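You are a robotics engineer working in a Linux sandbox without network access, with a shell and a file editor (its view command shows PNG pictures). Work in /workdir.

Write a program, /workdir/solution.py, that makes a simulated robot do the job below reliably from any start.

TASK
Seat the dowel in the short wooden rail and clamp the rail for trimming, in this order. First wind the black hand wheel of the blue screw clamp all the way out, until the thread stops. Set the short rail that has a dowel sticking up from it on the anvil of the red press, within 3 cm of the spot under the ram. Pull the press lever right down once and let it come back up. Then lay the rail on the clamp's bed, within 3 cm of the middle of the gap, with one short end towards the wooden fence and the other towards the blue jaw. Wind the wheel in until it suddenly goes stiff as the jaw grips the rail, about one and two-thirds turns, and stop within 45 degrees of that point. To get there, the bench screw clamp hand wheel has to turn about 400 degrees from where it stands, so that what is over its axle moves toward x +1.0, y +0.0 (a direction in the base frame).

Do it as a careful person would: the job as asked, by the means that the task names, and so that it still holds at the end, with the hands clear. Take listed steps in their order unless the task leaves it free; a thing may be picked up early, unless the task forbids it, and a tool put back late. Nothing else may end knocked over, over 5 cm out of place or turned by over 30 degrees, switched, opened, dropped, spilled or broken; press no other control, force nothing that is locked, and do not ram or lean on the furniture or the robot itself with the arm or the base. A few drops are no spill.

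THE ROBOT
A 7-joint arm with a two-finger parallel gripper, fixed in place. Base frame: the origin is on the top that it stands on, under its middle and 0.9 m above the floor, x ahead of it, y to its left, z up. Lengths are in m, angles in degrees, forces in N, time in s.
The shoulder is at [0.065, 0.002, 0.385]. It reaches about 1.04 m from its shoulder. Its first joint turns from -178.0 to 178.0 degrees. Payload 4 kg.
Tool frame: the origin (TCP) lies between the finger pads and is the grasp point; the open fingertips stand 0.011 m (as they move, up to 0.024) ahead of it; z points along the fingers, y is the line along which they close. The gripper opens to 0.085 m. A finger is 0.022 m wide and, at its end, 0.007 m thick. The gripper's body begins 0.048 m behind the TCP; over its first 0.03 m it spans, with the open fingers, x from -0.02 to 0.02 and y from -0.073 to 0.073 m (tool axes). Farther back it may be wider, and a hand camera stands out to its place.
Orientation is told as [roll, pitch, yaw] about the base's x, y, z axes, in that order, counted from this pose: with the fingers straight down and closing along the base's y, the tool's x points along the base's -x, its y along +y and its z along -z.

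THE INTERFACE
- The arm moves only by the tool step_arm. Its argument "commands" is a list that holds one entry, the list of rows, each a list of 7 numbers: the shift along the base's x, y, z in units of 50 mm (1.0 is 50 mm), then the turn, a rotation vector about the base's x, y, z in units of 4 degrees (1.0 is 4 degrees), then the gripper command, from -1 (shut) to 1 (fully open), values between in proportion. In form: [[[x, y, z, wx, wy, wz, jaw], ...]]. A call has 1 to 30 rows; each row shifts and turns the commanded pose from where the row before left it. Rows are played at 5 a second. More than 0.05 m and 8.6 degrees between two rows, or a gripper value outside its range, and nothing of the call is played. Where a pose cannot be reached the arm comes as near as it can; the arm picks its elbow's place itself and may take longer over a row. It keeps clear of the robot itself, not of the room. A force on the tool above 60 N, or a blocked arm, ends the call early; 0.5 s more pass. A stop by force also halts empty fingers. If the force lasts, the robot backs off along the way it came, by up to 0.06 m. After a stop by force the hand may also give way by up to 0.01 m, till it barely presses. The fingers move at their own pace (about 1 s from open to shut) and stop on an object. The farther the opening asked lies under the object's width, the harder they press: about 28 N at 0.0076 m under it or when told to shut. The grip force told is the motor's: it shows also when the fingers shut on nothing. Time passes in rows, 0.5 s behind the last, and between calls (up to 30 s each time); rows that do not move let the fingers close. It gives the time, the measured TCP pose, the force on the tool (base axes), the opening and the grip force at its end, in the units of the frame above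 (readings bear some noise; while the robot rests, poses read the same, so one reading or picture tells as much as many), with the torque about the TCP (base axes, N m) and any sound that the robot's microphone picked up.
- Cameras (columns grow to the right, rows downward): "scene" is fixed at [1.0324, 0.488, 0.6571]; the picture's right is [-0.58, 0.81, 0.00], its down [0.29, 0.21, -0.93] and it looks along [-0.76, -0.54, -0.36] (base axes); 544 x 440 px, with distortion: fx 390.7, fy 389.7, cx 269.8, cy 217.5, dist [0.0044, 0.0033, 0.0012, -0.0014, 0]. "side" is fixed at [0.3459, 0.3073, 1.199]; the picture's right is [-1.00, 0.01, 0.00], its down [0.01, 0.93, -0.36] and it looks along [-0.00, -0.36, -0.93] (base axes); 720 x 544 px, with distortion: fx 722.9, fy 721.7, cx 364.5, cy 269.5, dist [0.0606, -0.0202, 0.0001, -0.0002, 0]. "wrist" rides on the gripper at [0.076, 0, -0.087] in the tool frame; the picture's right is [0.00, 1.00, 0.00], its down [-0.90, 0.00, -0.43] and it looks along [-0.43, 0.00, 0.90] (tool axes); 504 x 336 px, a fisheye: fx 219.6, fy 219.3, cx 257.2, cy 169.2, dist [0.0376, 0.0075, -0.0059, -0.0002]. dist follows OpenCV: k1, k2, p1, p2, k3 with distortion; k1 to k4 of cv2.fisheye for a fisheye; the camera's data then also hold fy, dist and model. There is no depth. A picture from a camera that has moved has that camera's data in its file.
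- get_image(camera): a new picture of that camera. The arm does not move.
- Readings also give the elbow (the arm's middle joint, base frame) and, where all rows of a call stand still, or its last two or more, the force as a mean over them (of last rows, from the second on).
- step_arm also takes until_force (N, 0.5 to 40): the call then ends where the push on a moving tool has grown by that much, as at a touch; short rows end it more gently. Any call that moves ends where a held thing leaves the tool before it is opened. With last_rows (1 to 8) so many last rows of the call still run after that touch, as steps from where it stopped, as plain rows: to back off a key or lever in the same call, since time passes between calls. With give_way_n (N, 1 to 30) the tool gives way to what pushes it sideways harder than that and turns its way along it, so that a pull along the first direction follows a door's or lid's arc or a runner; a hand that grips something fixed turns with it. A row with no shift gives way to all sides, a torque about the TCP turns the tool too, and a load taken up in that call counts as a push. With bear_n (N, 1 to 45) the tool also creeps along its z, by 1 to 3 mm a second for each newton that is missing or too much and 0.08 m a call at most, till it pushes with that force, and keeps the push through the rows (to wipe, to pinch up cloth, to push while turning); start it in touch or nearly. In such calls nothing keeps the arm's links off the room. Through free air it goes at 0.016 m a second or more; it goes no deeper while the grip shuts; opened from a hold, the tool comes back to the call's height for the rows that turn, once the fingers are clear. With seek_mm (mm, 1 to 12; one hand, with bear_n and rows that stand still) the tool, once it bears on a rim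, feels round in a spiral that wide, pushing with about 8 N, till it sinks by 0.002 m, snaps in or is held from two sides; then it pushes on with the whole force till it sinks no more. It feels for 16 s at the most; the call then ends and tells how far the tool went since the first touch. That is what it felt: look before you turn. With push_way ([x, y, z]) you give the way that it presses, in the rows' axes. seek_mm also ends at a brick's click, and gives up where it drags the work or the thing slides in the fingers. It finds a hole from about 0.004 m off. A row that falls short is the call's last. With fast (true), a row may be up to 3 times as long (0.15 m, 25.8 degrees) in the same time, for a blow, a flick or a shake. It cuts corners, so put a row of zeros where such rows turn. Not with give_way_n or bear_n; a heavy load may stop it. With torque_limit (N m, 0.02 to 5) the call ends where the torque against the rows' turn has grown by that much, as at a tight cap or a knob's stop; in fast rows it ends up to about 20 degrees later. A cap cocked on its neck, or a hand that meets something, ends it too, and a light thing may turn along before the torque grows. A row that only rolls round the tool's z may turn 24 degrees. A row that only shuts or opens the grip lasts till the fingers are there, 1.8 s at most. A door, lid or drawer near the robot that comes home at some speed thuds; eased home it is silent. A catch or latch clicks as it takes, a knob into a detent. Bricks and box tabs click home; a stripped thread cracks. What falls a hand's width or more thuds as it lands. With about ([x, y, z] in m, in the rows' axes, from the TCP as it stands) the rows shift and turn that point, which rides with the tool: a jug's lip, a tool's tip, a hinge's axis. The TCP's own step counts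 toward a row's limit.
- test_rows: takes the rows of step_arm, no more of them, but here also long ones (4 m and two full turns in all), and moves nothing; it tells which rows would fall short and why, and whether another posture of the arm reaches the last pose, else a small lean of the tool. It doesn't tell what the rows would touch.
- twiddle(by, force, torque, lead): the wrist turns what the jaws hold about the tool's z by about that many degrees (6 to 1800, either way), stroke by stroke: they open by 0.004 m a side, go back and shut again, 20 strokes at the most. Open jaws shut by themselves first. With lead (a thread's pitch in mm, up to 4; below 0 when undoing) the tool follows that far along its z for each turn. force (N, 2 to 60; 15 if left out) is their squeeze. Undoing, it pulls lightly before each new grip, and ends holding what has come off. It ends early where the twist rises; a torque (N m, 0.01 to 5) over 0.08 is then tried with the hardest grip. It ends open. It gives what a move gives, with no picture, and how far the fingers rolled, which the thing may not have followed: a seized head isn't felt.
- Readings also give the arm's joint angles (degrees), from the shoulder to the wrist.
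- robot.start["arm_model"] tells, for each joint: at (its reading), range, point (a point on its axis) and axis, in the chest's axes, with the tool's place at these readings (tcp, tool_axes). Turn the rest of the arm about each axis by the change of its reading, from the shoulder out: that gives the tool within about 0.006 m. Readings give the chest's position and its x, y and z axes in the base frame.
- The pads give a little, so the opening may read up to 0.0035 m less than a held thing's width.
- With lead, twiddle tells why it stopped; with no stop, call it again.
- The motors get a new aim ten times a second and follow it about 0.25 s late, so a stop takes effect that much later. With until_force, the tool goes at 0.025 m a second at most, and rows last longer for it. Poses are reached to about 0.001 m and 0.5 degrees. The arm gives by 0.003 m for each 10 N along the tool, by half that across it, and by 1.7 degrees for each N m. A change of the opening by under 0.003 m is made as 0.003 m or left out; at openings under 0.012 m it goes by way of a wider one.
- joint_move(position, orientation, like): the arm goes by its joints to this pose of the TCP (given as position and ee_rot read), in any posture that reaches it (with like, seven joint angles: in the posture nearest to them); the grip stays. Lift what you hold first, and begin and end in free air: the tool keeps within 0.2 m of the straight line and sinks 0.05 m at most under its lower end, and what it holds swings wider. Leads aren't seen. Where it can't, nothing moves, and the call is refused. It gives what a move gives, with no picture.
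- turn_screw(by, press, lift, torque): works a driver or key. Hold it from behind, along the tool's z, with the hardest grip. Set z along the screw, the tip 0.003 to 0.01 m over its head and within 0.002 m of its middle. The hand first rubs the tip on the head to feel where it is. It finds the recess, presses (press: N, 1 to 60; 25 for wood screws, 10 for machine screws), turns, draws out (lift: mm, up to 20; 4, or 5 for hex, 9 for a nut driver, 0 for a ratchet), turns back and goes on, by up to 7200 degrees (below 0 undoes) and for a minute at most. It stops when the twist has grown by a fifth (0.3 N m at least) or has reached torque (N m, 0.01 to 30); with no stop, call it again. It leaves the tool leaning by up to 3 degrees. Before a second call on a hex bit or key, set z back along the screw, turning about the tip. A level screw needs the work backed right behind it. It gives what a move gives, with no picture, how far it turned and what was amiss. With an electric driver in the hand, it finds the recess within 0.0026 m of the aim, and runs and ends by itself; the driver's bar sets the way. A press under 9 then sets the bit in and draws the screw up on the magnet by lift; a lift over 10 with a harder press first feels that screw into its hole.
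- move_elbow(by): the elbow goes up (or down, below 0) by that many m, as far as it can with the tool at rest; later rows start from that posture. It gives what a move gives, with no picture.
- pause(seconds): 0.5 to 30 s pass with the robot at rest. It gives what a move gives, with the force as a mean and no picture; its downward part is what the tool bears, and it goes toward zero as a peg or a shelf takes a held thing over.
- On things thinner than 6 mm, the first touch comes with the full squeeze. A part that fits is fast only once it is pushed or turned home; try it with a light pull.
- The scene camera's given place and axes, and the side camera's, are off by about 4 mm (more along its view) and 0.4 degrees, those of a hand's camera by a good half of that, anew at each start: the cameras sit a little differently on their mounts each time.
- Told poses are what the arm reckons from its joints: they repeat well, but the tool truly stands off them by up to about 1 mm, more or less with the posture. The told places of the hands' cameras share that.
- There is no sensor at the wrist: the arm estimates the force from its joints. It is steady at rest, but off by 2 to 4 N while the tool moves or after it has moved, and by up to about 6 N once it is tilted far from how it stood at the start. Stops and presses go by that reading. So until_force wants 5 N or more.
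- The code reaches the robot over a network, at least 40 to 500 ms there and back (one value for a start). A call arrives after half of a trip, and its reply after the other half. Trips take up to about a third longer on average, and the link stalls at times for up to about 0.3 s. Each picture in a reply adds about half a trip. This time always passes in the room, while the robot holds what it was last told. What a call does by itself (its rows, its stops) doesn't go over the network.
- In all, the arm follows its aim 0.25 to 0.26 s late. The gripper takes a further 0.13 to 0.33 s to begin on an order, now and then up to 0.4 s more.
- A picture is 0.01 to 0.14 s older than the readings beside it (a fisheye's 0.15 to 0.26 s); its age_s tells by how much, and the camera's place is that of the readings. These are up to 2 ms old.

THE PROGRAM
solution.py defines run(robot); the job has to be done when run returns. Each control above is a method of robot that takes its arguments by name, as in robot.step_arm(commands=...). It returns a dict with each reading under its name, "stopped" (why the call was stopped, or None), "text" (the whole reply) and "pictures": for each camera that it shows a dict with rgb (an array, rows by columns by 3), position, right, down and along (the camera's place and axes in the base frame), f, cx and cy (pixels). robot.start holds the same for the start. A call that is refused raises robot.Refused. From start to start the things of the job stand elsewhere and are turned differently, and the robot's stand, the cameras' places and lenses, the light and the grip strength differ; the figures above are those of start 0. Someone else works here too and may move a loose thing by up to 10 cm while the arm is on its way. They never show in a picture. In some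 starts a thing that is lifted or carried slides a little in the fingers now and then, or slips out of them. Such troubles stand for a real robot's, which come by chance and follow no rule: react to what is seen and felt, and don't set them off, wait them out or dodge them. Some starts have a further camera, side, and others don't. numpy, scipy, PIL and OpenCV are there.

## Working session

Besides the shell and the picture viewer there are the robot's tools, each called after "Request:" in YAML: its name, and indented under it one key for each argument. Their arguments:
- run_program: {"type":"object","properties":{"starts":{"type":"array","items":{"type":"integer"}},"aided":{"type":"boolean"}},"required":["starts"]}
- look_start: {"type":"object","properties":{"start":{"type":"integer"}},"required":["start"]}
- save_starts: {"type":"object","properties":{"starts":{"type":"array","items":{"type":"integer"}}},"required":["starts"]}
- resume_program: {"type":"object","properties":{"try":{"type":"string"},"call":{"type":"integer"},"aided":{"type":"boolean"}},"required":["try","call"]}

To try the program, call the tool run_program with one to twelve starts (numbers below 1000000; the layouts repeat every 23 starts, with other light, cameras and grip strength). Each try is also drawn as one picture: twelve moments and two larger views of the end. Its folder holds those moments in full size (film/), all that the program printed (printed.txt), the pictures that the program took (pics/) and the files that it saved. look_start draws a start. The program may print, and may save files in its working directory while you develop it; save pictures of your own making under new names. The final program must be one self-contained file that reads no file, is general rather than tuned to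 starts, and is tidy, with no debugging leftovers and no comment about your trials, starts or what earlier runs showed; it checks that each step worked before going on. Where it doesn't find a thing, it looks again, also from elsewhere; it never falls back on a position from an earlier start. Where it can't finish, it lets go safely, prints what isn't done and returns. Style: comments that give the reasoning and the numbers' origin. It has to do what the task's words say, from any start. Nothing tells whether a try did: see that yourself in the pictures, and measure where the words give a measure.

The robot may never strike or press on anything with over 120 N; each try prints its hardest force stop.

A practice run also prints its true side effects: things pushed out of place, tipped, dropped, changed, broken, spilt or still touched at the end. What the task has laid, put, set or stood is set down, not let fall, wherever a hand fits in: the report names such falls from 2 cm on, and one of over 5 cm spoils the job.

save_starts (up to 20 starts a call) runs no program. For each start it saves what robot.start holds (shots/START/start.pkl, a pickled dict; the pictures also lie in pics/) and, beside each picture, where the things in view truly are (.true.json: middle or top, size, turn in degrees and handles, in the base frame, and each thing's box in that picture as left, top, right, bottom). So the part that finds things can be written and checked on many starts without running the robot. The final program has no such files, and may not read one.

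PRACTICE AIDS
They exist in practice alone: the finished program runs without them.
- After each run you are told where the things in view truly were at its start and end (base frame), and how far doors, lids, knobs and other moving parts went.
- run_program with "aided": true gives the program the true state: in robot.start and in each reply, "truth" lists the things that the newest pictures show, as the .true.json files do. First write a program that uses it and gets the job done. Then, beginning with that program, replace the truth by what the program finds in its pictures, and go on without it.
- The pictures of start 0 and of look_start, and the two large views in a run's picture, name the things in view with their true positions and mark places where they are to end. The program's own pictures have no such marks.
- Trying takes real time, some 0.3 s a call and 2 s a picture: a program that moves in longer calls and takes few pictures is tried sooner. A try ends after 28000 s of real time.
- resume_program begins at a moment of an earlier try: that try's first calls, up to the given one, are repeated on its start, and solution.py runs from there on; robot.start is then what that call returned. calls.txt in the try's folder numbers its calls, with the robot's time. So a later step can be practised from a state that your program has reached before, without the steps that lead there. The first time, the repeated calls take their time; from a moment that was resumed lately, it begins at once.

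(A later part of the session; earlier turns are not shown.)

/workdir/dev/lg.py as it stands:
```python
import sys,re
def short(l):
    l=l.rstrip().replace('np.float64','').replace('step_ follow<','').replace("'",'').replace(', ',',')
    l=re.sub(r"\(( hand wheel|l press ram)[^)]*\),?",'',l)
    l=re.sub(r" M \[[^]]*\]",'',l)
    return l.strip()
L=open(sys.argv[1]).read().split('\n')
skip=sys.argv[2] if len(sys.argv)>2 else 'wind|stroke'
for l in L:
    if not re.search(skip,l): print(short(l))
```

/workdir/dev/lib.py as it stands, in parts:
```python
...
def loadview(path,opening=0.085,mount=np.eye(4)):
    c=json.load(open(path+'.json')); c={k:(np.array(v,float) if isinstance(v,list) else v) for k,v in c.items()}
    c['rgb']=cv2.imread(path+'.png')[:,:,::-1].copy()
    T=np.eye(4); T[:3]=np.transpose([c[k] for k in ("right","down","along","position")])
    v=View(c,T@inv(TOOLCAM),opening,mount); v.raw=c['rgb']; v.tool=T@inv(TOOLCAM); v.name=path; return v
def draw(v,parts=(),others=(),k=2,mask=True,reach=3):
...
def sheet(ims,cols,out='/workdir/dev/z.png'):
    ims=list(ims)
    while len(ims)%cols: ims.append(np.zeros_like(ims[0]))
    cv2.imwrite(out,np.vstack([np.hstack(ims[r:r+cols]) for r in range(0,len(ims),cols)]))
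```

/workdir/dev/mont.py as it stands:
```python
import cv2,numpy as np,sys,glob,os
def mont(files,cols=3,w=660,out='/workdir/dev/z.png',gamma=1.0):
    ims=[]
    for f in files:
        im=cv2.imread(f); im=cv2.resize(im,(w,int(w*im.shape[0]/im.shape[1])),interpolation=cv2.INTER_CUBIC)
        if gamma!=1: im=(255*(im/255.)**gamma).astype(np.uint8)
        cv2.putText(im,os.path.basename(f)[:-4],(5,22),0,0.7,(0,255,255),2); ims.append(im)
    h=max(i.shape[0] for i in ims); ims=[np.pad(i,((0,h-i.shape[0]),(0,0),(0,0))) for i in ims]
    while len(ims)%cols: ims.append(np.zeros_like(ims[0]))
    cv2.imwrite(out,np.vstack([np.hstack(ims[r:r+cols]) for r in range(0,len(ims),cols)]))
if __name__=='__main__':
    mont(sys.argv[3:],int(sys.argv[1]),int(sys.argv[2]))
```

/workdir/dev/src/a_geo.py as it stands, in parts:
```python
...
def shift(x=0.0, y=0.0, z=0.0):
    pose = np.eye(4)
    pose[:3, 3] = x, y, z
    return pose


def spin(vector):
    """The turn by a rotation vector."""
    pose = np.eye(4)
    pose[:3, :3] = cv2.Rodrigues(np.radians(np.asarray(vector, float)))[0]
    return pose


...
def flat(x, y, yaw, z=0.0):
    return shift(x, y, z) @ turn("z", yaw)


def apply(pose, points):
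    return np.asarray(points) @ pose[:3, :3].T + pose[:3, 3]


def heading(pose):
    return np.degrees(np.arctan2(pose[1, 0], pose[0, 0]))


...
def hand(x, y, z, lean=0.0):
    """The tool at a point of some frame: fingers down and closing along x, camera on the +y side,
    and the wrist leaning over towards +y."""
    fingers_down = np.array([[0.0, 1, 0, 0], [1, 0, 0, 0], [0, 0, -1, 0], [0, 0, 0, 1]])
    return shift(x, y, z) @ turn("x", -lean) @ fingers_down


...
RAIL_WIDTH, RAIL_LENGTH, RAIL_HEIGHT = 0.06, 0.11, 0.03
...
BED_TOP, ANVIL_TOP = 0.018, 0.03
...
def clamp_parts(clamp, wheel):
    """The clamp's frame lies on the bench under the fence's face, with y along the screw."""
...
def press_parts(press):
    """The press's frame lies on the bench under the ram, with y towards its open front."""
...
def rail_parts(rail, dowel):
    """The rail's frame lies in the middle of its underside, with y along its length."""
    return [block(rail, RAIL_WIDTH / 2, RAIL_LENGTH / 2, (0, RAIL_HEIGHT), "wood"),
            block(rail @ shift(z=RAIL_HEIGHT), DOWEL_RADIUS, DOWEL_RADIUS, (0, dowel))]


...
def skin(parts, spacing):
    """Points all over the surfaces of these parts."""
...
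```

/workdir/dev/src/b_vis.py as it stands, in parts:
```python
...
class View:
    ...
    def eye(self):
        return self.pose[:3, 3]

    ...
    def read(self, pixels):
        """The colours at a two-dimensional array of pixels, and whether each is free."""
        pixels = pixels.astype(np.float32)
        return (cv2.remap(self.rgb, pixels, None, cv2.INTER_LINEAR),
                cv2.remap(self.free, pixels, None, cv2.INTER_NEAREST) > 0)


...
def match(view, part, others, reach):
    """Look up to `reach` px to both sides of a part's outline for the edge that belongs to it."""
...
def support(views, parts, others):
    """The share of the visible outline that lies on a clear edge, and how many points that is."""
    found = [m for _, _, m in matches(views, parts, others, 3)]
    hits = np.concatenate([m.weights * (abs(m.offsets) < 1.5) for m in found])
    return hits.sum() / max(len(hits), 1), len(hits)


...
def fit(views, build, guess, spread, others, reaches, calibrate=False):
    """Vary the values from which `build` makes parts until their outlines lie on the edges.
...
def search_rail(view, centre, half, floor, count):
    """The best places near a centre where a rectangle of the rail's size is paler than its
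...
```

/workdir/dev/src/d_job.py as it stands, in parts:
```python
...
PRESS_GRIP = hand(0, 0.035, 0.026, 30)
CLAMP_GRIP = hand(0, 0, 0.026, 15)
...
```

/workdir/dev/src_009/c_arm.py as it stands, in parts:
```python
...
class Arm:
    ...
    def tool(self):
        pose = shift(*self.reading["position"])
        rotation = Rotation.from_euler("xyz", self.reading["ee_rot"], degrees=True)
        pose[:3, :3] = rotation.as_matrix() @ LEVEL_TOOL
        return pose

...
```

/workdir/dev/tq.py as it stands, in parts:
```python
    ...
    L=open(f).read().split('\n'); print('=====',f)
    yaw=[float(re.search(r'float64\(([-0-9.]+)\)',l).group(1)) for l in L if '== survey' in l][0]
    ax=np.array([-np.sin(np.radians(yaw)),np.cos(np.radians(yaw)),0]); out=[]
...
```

```bash
cd /workdir && python3 dev/lg.py runs/010_start8/printed.txt 'XXX' | sed -n '/^#65/,/^#80/p' | cut -c1-190; python3 dev/lg.py runs/010_start4/printed.txt 'XXX' | sed -n '/^#70/,/^#80/p;/^#168/,/^#177/p' | cut -c1-190; cd dev; F=""; for s in 9 4 8 10; do F="$F $(ls ../runs/010_start$s/pics/*wrist.png | tail -1)"; done; F="$F $(ls ../runs/010_start4/pics/*wrist.png | tail -2 | head -1) $(ls ../runs/010_start8/pics/*wrist.png | sed -n 11p)"; echo $F; python3 mont.py 3 660 $F
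```

```text
#65 pic wrist [(arted dowel,([0.392,0.068,0.015],90.0)),(press lever,-0.0),(beech dowel,0.0),]
== see_rail True ([0.3916,0.068,-0.0],(0.1),(0.0))
#66 grip<pick 117.8 [0.3913,0.0971,0.1326] [-0.1,-15.1,-90.0] F [-0.5,-1.1,2.0] 0.0853 0.1 [28,37,0,120,25,33,40]
#67 move_in<pick 119.0 [0.3911,0.0846,0.0845] [-0.1,-15.1,-90.0] F [-0.7,-0.9,1.1] 0.0853 0.1 [29,44,4,122,28,24,37]
#68 feel<move_in 121.9 [0.3916,0.0685,0.0266] [-0.1,-15.1,-90.0] F [-1.0,-0.2,1.1] 0.0853 0.1 [30,53,8,122,31,14,35]
#69 grip<pick 123.8 [0.3916,0.0682,0.0265] [0.2,-14.8,-90.1] F [0.0,-1.6,1.8] 0.0599 22.4 [30,53,9,123,31,13,34]
#70 carry<bring_rail 125.2 [0.3909,0.0684,0.0677] [0.2,-14.7,-90.1] F [-0.8,-0.9,-1.5] 0.0599 23.2 [28,46,6,123,30,19,36]
#71 carry<bring_rail 127.0 [0.489,0.0203,0.0669] [0.1,-14.7,-90.1] F [-0.8,-0.1,-0.6] 0.0599 22.5 [13,50,0,108,31,29,49]
#73 pic wrist [(arted dowel,([0.489,0.02,0.035],90.0)),(press lever,-0.0),(beech dowel,0.0),]
#74 feel<carry 128.9 [0.4887,0.0204,0.0671] [0.2,-14.8,-90.1] F [-1.0,0.0,-0.6] 0.0599 22.8 [13,50,0,108,31,29,49]
#76 pic wrist [(arted dowel,([0.489,0.02,0.035],90.0)),(press lever,-0.0),(beech dowel,0.0),]
#77 lower<carry 132.5 [0.4885,0.02,0.0475] [0.2,-14.8,-90.1] F [-0.7,-0.6,1.7] 0.0599 22.6 [14,52,1,108,32,26,48] stopped in row 9: the force on the tool changed by as much as was asked; the
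#78 lower<carry 133.9 [0.4887,0.0201,0.0473] [0.2,-14.8,-90.1] F [-0.4,-0.4,0.5] 0.0599 22.3 [14,52,1,108,32,26,48] stopped in row 4: the force on the tool changed by as much as was asked; t
#79 grip<let_go 135.3 [0.4888,0.02,0.0473] [0.2,-14.8,-90.0] F [0.1,-0.7,0.1] 0.0853 0.1 [14,52,1,108,32,26,48]
#80 draw_back<let_go 137.1 [0.4875,0.0484,0.1536] [0.3,-14.8,-90.0] F [-0.3,-0.4,0.3] 0.0853 0.1 [13,39,-5,106,26,42,52]
#70 pic wrist [(arted dowel,([0.51,0.534,0.015],135.0)),(press lever,-0.0),(beech dowel,0.0),]
== see_rail True ([0.5116,0.5337,-0.0],(45.1),(0.0))
#71 grip<pick 113.3 [0.4915,0.5535,0.1323] [0.3,-15.1,-44.9] F [0.5,-0.9,0.5] 0.0853 0.1 [60,75,8,27,8,82,76]
#72 move_in<pick 114.5 [0.5009,0.5446,0.084] [0.3,-15.2,-44.9] F [0.5,0.2,1.1] 0.0853 0.1 [59,78,7,29,8,76,76]
#73 feel<move_in 117.7 [0.5113,0.5338,0.027] [0.3,-15.1,-44.9] F [-0.3,-0.1,0.6] 0.0853 0.1 [58,82,7,30,8,71,76]
#74 grip<pick 119.6 [0.5111,0.534,0.027] [0.3,-15.1,-44.9] F [-0.4,-0.3,0.5] 0.0 24.4 [58,82,7,30,8,71,76]
#75 grip<let_go 121.7 [0.511,0.534,0.0269] [0.3,-15.1,-44.9] F [-0.4,-0.2,0.5] 0.0848 0.0 [58,82,7,30,8,71,76]
#76 draw_back<let_go 123.5 [0.4903,0.5537,0.1321] [0.2,-15.1,-44.8] F [1.0,-0.4,0.5] 0.0848 0.0 [60,75,7,27,8,82,76]
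#77 grip<let_go 124.2 [0.4911,0.554,0.133] [0.3,-15.1,-44.9] F [1.4,0.1,1.1] 0.0848 0.0 [60,75,7,26,8,82,76]
#78 travel<find_rail 125.2 [0.4974,0.5478,0.1493] [-0.1,-14.8,-44.8] F [0.8,0.2,2.2] 0.0848 0.0 [59,74,6,26,8,84,77]
#80 pic wrist [(arted dowel,([0.441,0.467,0.015],135.0)),(press lever,-0.0),(beech dowel,0.0),]
#168 pic wrist [(arted dowel,([0.426,0.2,0.017],133.0)),(press lever,-0.0),(beech dowel,0.016)]
== see_rail True ([0.4287,0.1988,-0.0],(42.6),(0.0))
#169 travel<pick 261.3 [0.4093,0.2189,0.1438] [0.0,-14.9,-47.3] F [-0.6,0.6,0.9] 0.0853 0.0 [42,37,-1,114,30,32,63]
#171 pic wrist [(arted dowel,([0.426,0.2,0.017],133.0)),(press lever,-0.0),(beech dowel,0.016),]
== see_rail True ([0.4278,0.2007,0.0],(43.3),(0.0))
#172 grip<pick 263.9 [0.4092,0.2193,0.1438] [0.0,-15.0,-47.3] F [-0.7,0.6,0.5] 0.0853 0.0 [42,38,-1,114,30,32,63]
#173 move_in<pick 265.0 [0.4179,0.2097,0.0949] [-0.1,-15.0,-47.3] F [0.1,-0.2,2.3] 0.0853 0.1 [43,44,2,115,34,25,60]
#174 feel<move_in 268.0 [0.4286,0.1978,0.0378] [-0.1,-15.0,-47.3] F [-0.2,-0.1,1.4] 0.0853 0.0 [44,52,8,114,35,16,59]
#175 grip<pick 270.0 [0.4287,0.1983,0.039] [0.0,-14.9,-47.3] F [-1.2,1.0,4.5] 0.0599 32.4 [44,52,8,114,35,16,59]
#176 carry<bring_rail 271.4 [0.4289,0.1977,0.0785] [0.1,-15.1,-47.3] F [0.9,0.7,-0.2] 0.0599 32.4 [42,46,5,115,34,21,61]
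#177 carry<bring_rail 274.1 [0.3324,0.3596,0.0775] [0.1,-14.9,-44.9] F [0.7,0.9,-1.2] 0.0599 32.2 [62,50,-1,102,27,35,49]
../runs/010_start9/pics/257_wrist.png ../runs/010_start4/pics/314_wrist.png ../runs/010_start8/pics/281_wrist.png ../runs/010_start10/pics/299_wrist.png ../runs/010_start4/pics/311_wrist.png ../runs/010_start8/pics/090_wrist.png
```

View /workdir/dev/z.png

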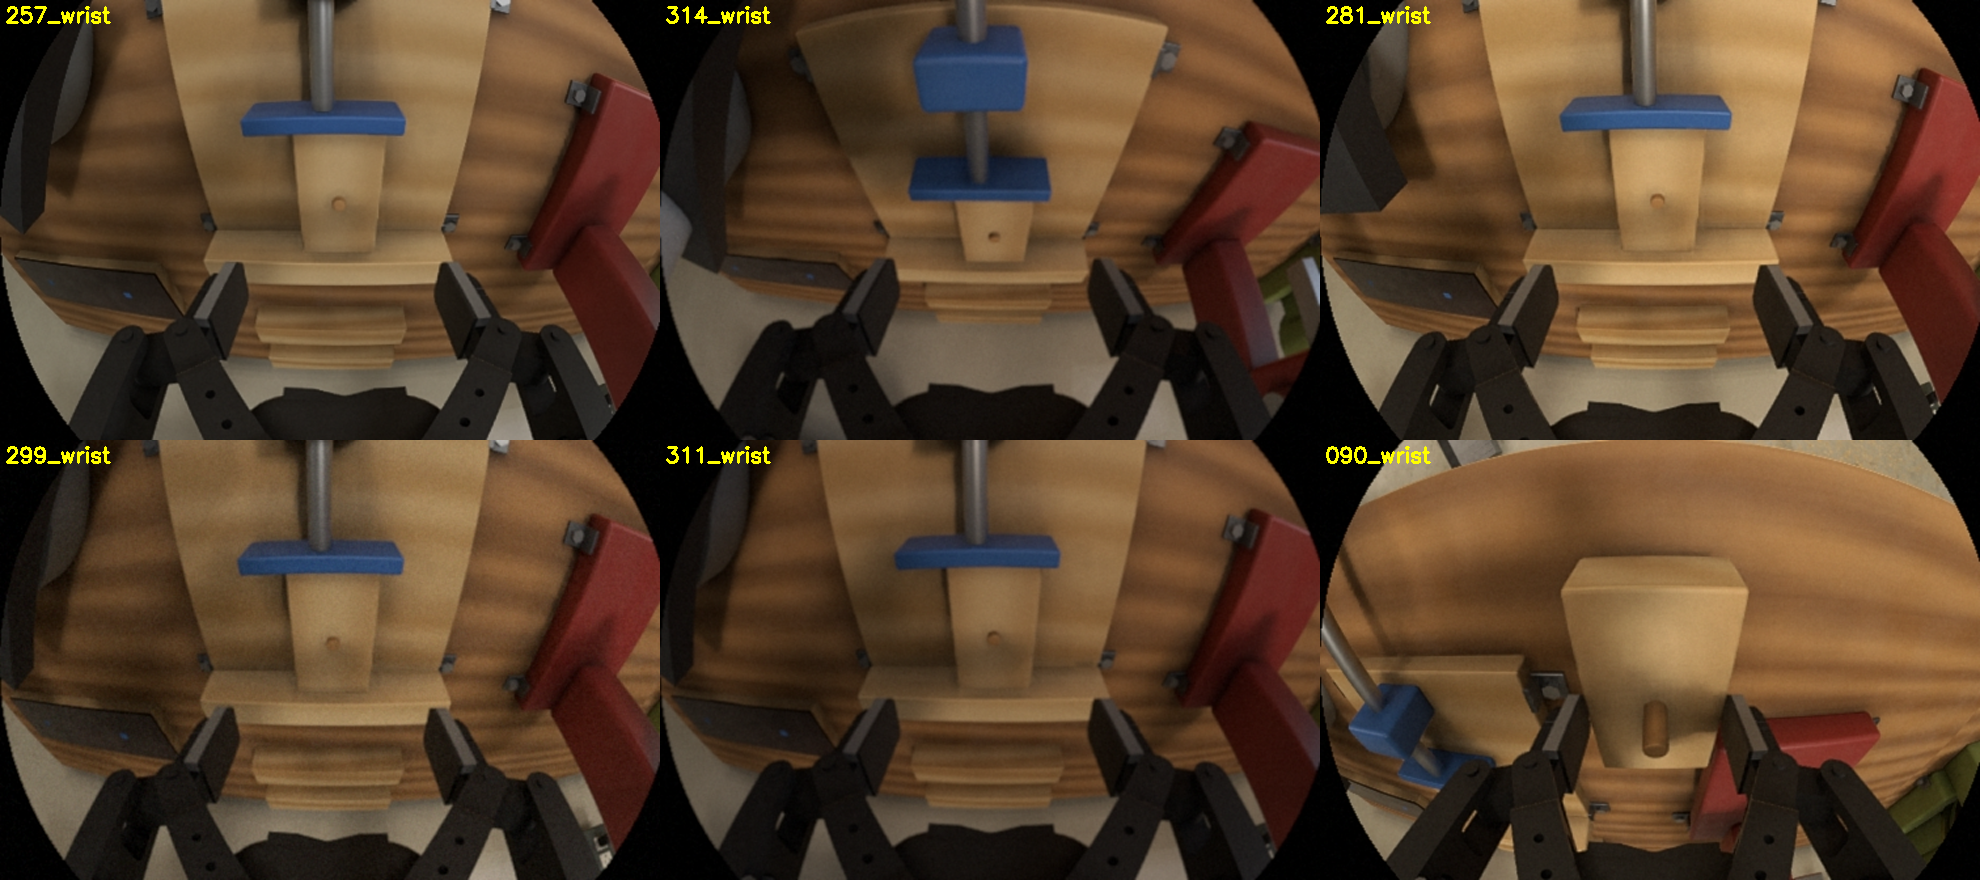

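```bash
cd /workdir/dev && cat > runs.py <<'E'
"""all wrist pictures of a run with the log's context"""
from lib import *
import re,os
def load(run):
    L=open(f'/workdir/runs/{run}/printed.txt').read().replace('np.float64','').split('\n')
    sv=[l for l in L if '== survey' in l][0]
    m=re.search(r'survey (\(.*?\)\)) (\(.*?\)\)) (\d+) \[(.*)\]',sv)
    c,p=eval(m.group(1)),eval(m.group(2)); mt=[float(x) for x in m.group(4).split()]
    mount=shift(*mt[:3])@(spin(mt[3:]) if len(mt)>3 else np.eye(4))
    clamp,press=flat(*c[0][:2],c[1]),flat(*p[0][:2],p[1])
    files=sorted(glob.glob(f'/workdir/runs/{run}/pics/*_wrist.json'))[1:]
    out=[]; k=0; last=''
    for i,l in enumerate(L):
        if ' pic wrist' in l:
            T=dict(eval(l.split('pic wrist')[1])); w=float(re.findall(r'\] ([0-9.]+) [-0-9.]+ \[',last)[-1])
            out.append(dict(path=files[k][:-5],truth=T,ctx=last.split()[2],width=w,next=L[i+1],clamp=clamp,press=press,mount=mount,n=l.split()[0])); k+=1
        elif re.match(r'\s+#\d+ (step|joint)',l): last=l
    return out
def view(d): return loadview(d['path'],d['width'],d['mount'])
E
cat > t6.py <<'E'
from runs import *
import time
for run in sys.argv[1:] if 0 else ['010_start4','010_start8','010_start9','010_start10','009_start0','009_start2']:
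  for d in load(run):
    if abs(d['width']-.06)>.004: continue
    v=view(d); fx=clamp_parts(d['clamp'],0)+press_parts(d['press'])
    lean=np.degrees(np.arccos(-v.tool[2,2])); g=PRESS_GRIP if lean>22 else CLAMP_GRIP if v.tool[2,3]<.072 else hand(0,0,.038,15)
    rail=v.tool@inv(g); dw=.022-d['truth'].get('beech dowel',0)
    build=lambda p: rail_parts(rail@shift(*p[:3])@spin(p[3:]),dw)
    t=time.time(); R=[]
    for z in (0,-.008,-.016,-.024):
        p=fit([v],build,(0,0,z,0,0,0),(.001,.003,.006,5,.5,.5),fx,(16,10,6,4,3))
        R.append((support([v],build(p),fx)[0],p))
    s,p=max(R,key=lambda r:r[0]); low=rail[2,3]-skin(build(p)[:1],.2)[:,2].min()
    print(run,d['n'],round(lean),'true sag',round(1000*(rail[2,3]+.015-d['truth']['arted dowel'][0][2])),'sag',round(low*1000,1),np.round(p*(1000,1000,1000,1,1,1),1),np.round([r[0] for r in R],2),round(time.time()-t,1))
E
sed -i 's/for run in sys.argv\[1:\] if 0 else/for run in/' t6.py; python3 t6.py
```

```text
010_start4 #92 30 true sag 0 sag 0.4 [ 0.5  0.1 -0.1  0.3 -0.1 -0.1] [0.87 0.87 0.65 0.25] 0.1
010_start4 #95 30 true sag 0 sag 0.1 [ 0.5  0.3 -0.1  0.1 -0.1 -0. ] [0.82 0.82 0.69 0.34] 0.1
010_start4 #139 30 true sag 1 sag 0.7 [ 0.3 -0.1 -0.2  0.4 -0.  -0.3] [0.84 0.84 0.39 0.29] 0.1
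010_start4 #142 30 true sag 1 sag 0.7 [ 0.4 -0.2 -0.2  0.3 -0.1 -0.3] [0.85 0.84 0.18 0.26] 0.1
010_start4 #161 15 true sag 0 sag -0.1 [ 0.4 -0.3  0.2  0.1  0.2 -0.1] [0.7  0.7  0.64 0.23] 0.1
010_start4 #179 15 true sag -1 sag 0.9 [ 0.5  3.2  1.2 -2.1  0.1 -0.1] [0.8  0.8  0.8  0.53] 0.1
010_start4 #182 15 true sag -1 sag 0.7 [ 0.4  3.2  1.2 -1.9 -0.  -0.2] [0.8  0.8  0.8  0.55] 0.1
010_start4 #200 15 true sag 1 sag 0.4 [ 0.4 -0.   0.  -0.   0.2 -0.2] [0.75 0.75 0.62 0.27] 0.1
010_start4 #203 15 true sag 1 sag 1.5 [ 0.6  4.6  2.8 -4.2 -0.1  0.1] [0.42 0.39 0.44 0.23] 0.1
010_start8 #73 15 true sag 21 sag 22.9 [  0.   -0.8 -22.4  -0.7   0.1  -0.1] [0.53 0.5  0.87 0.87] 0.1
010_start8 #76 15 true sag 21 sag 22.8 [ -0.   -0.8 -22.3  -0.7   0.1  -0.2] [0.47 0.88 0.87 0.87] 0.1
010_start8 #95 30 true sag 0 sag 2.7 [-0.1 -3.4 -2.4 -0.5  0.1  0.3] [0.8  0.8  0.65 0.2 ] 0.1
010_start8 #98 30 true sag 1 sag 2.2 [ 0.1 -2.4 -2.  -0.4  0.1 -0.1] [0.66 0.66 0.5  0.32] 0.1
010_start8 #141 30 true sag 0 sag 1.6 [ 0.4 -1.3 -1.   0.4 -0.1  0.5] [0.79 0.79 0.41 0.25] 0.1
010_start8 #144 30 true sag 0 sag 1.6 [ 0.3 -1.3 -1.   0.4 -0.1  0.5] [0.8  0.8  0.43 0.26] 0.1
010_start8 #176 15 true sag 0 sag 1.0 [ 0.2 -1.  -0.8 -0.   0.2 -0. ] [0.7  0.71 0.62 0.23] 0.1
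010_start8 #179 15 true sag 0 sag 10.9 [ -0.3 -10.6  -5.   -6.    0.    0.6] [0.56 0.55 0.54 0.35] 0.1
010_start9 #82 30 true sag 0 sag -0.2 [ 0.8 -1.4  0.5  0.1 -0.1 -0.3] [0.88 0.88 0.63 0.23] 0.1
010_start9 #85 30 true sag 0 sag -0.5 [ 0.7 -0.6  0.8  0.1 -0.1 -0.4] [0.69 0.69 0.49 0.35] 0.1
010_start9 #127 30 true sag 1 sag 0.8 [ 0.9 -0.9 -0.1  0.6 -0.  -0.2] [0.84 0.84 0.36 0.25] 0.1
010_start9 #130 30 true sag 1 sag 0.8 [ 0.9 -0.9 -0.1  0.6 -0.1 -0.2] [0.84 0.84 0.45 0.25] 0.1
010_start9 #149 15 true sag 0 sag 20.6 [  0.8  -5.9   2.1 -24.5   0.   -0.1] [0.7  0.7  0.7  0.23] 0.1
010_start9 #152 15 true sag 0 sag 4.9 [ 2.4  1.3  1.  -6.3  0.  -0.3] [0.54 0.55 0.52 0.21] 0.1
010_start10 #73 15 true sag 0 sag 1.2 [-0.6 -2.  -0.5 -0.7 -0.  -0.6] [0.83 0.85 0.38 0.29] 0.1
010_start10 #76 15 true sag 0 sag 1.2 [-0.6 -2.  -0.6 -0.7  0.  -0.5] [0.77 0.77 0.67 0.33] 0.1
010_start10 #110 30 true sag -1 sag -0.1 [-0.6 -3.7  0.7 -0.6 -0.2 -0.1] [0.87 0.87 0.53 0.36] 0.1
010_start10 #113 30 true sag -1 sag -0.0 [-0.7 -3.2  0.8 -0.9 -0.  -0.3] [0.75 0.75 0.33 0.44] 0.1
010_start10 #185 15 true sag 1 sag 1.3 [-0.6 -1.8 -0.6 -0.8  0.1 -0.5] [0.8  0.8  0.68 0.29] 0.1
010_start10 #188 15 true sag 0 sag 8.5 [-1.4 -9.  -3.2 -5.5 -0.1  0.7] [0.47 0.47 0.35 0.3 ] 0.1
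009_start0 #78 15 true sag 0 sag 1.5 [-0.9 -1.1 -0.1 -1.2  0.2 -0.6] [0.91 0.9  0.4  0.29] 0.1
009_start0 #97 30 true sag 1 sag 2.1 [-0.6 -2.  -1.2 -1.1  0.1 -0.1] [0.79 0.79 0.79 0.24] 0.1
009_start0 #185 30 true sag 0 sag 1.4 [-0.7 -4.  -0.6 -0.8  0.  -0.1] [0.74 0.74 0.63 0.25] 0.1
009_start0 #204 15 true sag 1 sag 2.0 [-0.7 -1.3 -1.  -0.9  0.  -0.4] [0.8  0.79 0.38 0.26] 0.1
009_start2 #77 15 true sag 1 sag 1.2 [ 0.1 -1.9 -1.  -0.6  0.1 -0.3] [0.82 0.82 0.58 0.43] 0.1
009_start2 #97 30 true sag 0 sag 0.6 [ 0.  -2.6 -0.4  0.1  0.  -0.1] [0.88 0.88 0.55 0.36] 0.1
009_start2 #172 30 true sag 0 sag 0.3 [ 0.  -1.2  0.   0.3 -0.1 -0.1] [0.84 0.84 0.47 0.36] 0.1
009_start2 #192 15 true sag 1 sag 1.7 [ 0.1 -2.2 -0.7 -0.9  0.1 -0.2] [0.76 0.76 0.43 0.27] 0.1
```

```bash
cd /workdir/dev && cat > t7.py <<'E'
from runs import *
import time
ims=[]
for run in ['010_start4','010_start8','010_start9','010_start10']:
  for d in load(run):
    if d['truth'].get(' hand wheel',0)<590 or 'see_rail' not in d['next']: continue
    v=view(d); fx=clamp_parts(d['clamp'],600)+press_parts(d['press'])
    build=lambda p: rail_parts(d['clamp']@flat(p[0],RAIL_LENGTH/2+p[1],p[2],BED_TOP),.006)
    tr=apply(inv(d['clamp']),d['truth']['arted dowel'][0])
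    print(run,d['n'],'true',tr)
    for x in np.arange(-.04,.041,.01):
        p=fit([v],build,(x,0,0),(.005,.002,1),fx,(6,4,2,2)); print('   ',round(x,2),p,np.round(support([v],build(p),fx),2))
    print([ (np.round(apply(inv(d['clamp']),r[:3,3]),3),round(heading(r))) for r in search_rail(v,apply(v.tool,(0,0,.12)),.25,BED_TOP,4)])
    ims.append(draw(v,build([tr[0],0,0]),fx,k=3)[100:800,400:1100])
sheet(ims,3)
E
python3 t7.py
```

```text
010_start4 #269 true [0.0093 0.0558 0.033 ]
    -0.04 [-0.0377  0.     -0.0093] [ 0.02 68.  ]
    -0.03 [-0.0251  0.0007 -0.1066] [ 0.13 62.  ]
    -0.02 [-0.0249  0.0007 -0.1279] [ 0.13 62.  ]
    -0.01 [-0.0076  0.0006  0.0334] [ 0.07 41.  ]
    0.0 [-0.0033  0.0006 -0.0374] [ 0.08 41.  ]
    0.01 [ 0.0108  0.0007 -0.0938] [ 0.78 41.  ]
    0.02 [ 0.0183  0.0006 -0.1617] [ 0.1 41. ]
    0.03 [ 0.0252  0.0005 -0.0954] [ 0.06 45.  ]
    0.04 [ 0.0444  0.0004 -0.0115] [ 0.05 70.  ]
[(array([0.038, 0.088, 0.018]), 132), (array([-0.053,  0.127,  0.018]), 138), (array([0.053, 0.127, 0.018]), 132), (array([-0.059,  0.106,  0.018]), 42)]
010_start4 #272 true [0.0093 0.0558 0.033 ]
    -0.04 [-0.0366  0.0005  0.0427] [ 0.05 62.  ]
    -0.03 [-0.0255  0.0012 -0.1889] [ 0.18 58.  ]
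    -0.02 [-0.0253  0.0012 -0.1984] [ 0.18 58.  ]
    -0.01 [-0.011   0.0014  0.002 ] [ 0.19 39.  ]
    0.0 [-0.0035  0.0014  0.0851] [ 0.23 39.  ]
    0.01 [ 0.0105  0.0015 -0.169 ] [ 0.98 39.  ]
    0.02 [ 0.0197  0.0015 -0.136 ] [ 0.25 39.  ]
    0.03 [0.0273 0.0015 0.0007] [ 0.16 47.  ]
    0.04 [0.0446 0.0014 0.1787] [ 0.16 64.  ]
[(array([-0.031,  0.213,  0.018]), 132), (array([0.013, 0.06 , 0.018]), 42), (array([-0.053,  0.214,  0.018]), 132), (array([-0.03 ,  0.193,  0.018]), 126)]
010_start8 #243 true [0.0079 0.0546 0.033 ]
    -0.04 [-0.0393  0.     -0.0189] [ 0.01 68.  ]
    -0.03 [-0.0275  0.0024  0.0644] [ 0.15 63.  ]
    -0.02 [-0.0198  0.0027  0.222 ] [ 0.12 41.  ]
    -0.01 [-0.0129  0.0031  0.1798] [ 0.15 41.  ]
    0.0 [-0.0034  0.0032  0.1616] [ 0.17 41.  ]
    0.01 [ 0.0079  0.0034 -0.0348] [ 0.83 41.  ]
    0.02 [ 0.02    0.0033 -0.0937] [ 0.18 41.  ]
    0.03 [ 0.0267  0.0032 -0.1368] [ 0.13 45.  ]
    0.04 [ 0.0424  0.0021 -0.0896] [ 0.09 69.  ]
[(array([0.036, 0.089, 0.018]), 84), (array([0.009, 0.06 , 0.018]), 0), (array([-0.054,  0.13 ,  0.018]), 90), (array([0.051, 0.13 , 0.018]), 90)]
010_start9 #219 true [0.0078 0.054  0.033 ]
    -0.04 [-0.0394  0.0001  0.0075] [ 0.01 68.  ]
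    -0.03 [-0.0246  0.0014  0.0028] [ 0.13 61.  ]
    -0.02 [-0.0243  0.0014 -0.0624] [ 0.13 61.  ]
    -0.01 [-0.0092  0.0015  0.0261] [ 0.13 41.  ]
    0.0 [-0.0028  0.0016  0.0979] [ 0.15 41.  ]
    0.01 [0.0111 0.0017 0.0446] [ 0.88 41.  ]
    0.02 [ 0.0179  0.0016 -0.2144] [ 0.21 41.  ]
    0.03 [ 0.0249  0.0016 -0.0851] [ 0.17 45.  ]
    0.04 [ 0.0387  0.0013 -0.194 ] [ 0.08 51.  ]
[(array([0.011, 0.056, 0.018]), 138), (array([0.038, 0.09 , 0.018]), 42), (array([-0.053,  0.128,  0.018]), 42), (array([0.053, 0.127, 0.018]), 42)]
010_start10 #255 true [0.0086 0.0548 0.033 ]
    -0.04 [-0.0355  0.0005  0.1415] [ 0.05 67.  ]
    -0.03 [-0.0284  0.0007 -0.1546] [ 0.14 63.  ]
    -0.02 [-0.0187  0.0011  0.0425] [ 0.11 41.  ]
    -0.01 [-0.0098  0.0012  0.0222] [ 0.11 41.  ]
    0.0 [ 0.0073  0.0011 -0.2728] [ 0.79 41.  ]
    0.01 [ 0.0073  0.0011 -0.274 ] [ 0.79 41.  ]
    0.02 [ 0.0195  0.001  -0.0894] [ 0.12 41.  ]
    0.03 [0.0293 0.001  0.031 ] [ 0.07 47.  ]
    0.04 [0.042  0.0005 0.0009] [ 0.1 69. ]
[(array([0.035, 0.087, 0.018]), 126), (array([-0.055,  0.127,  0.018]), 132), (array([0.05 , 0.126, 0.018]), 132), (array([-0.061,  0.107,  0.018]), 42)]
```

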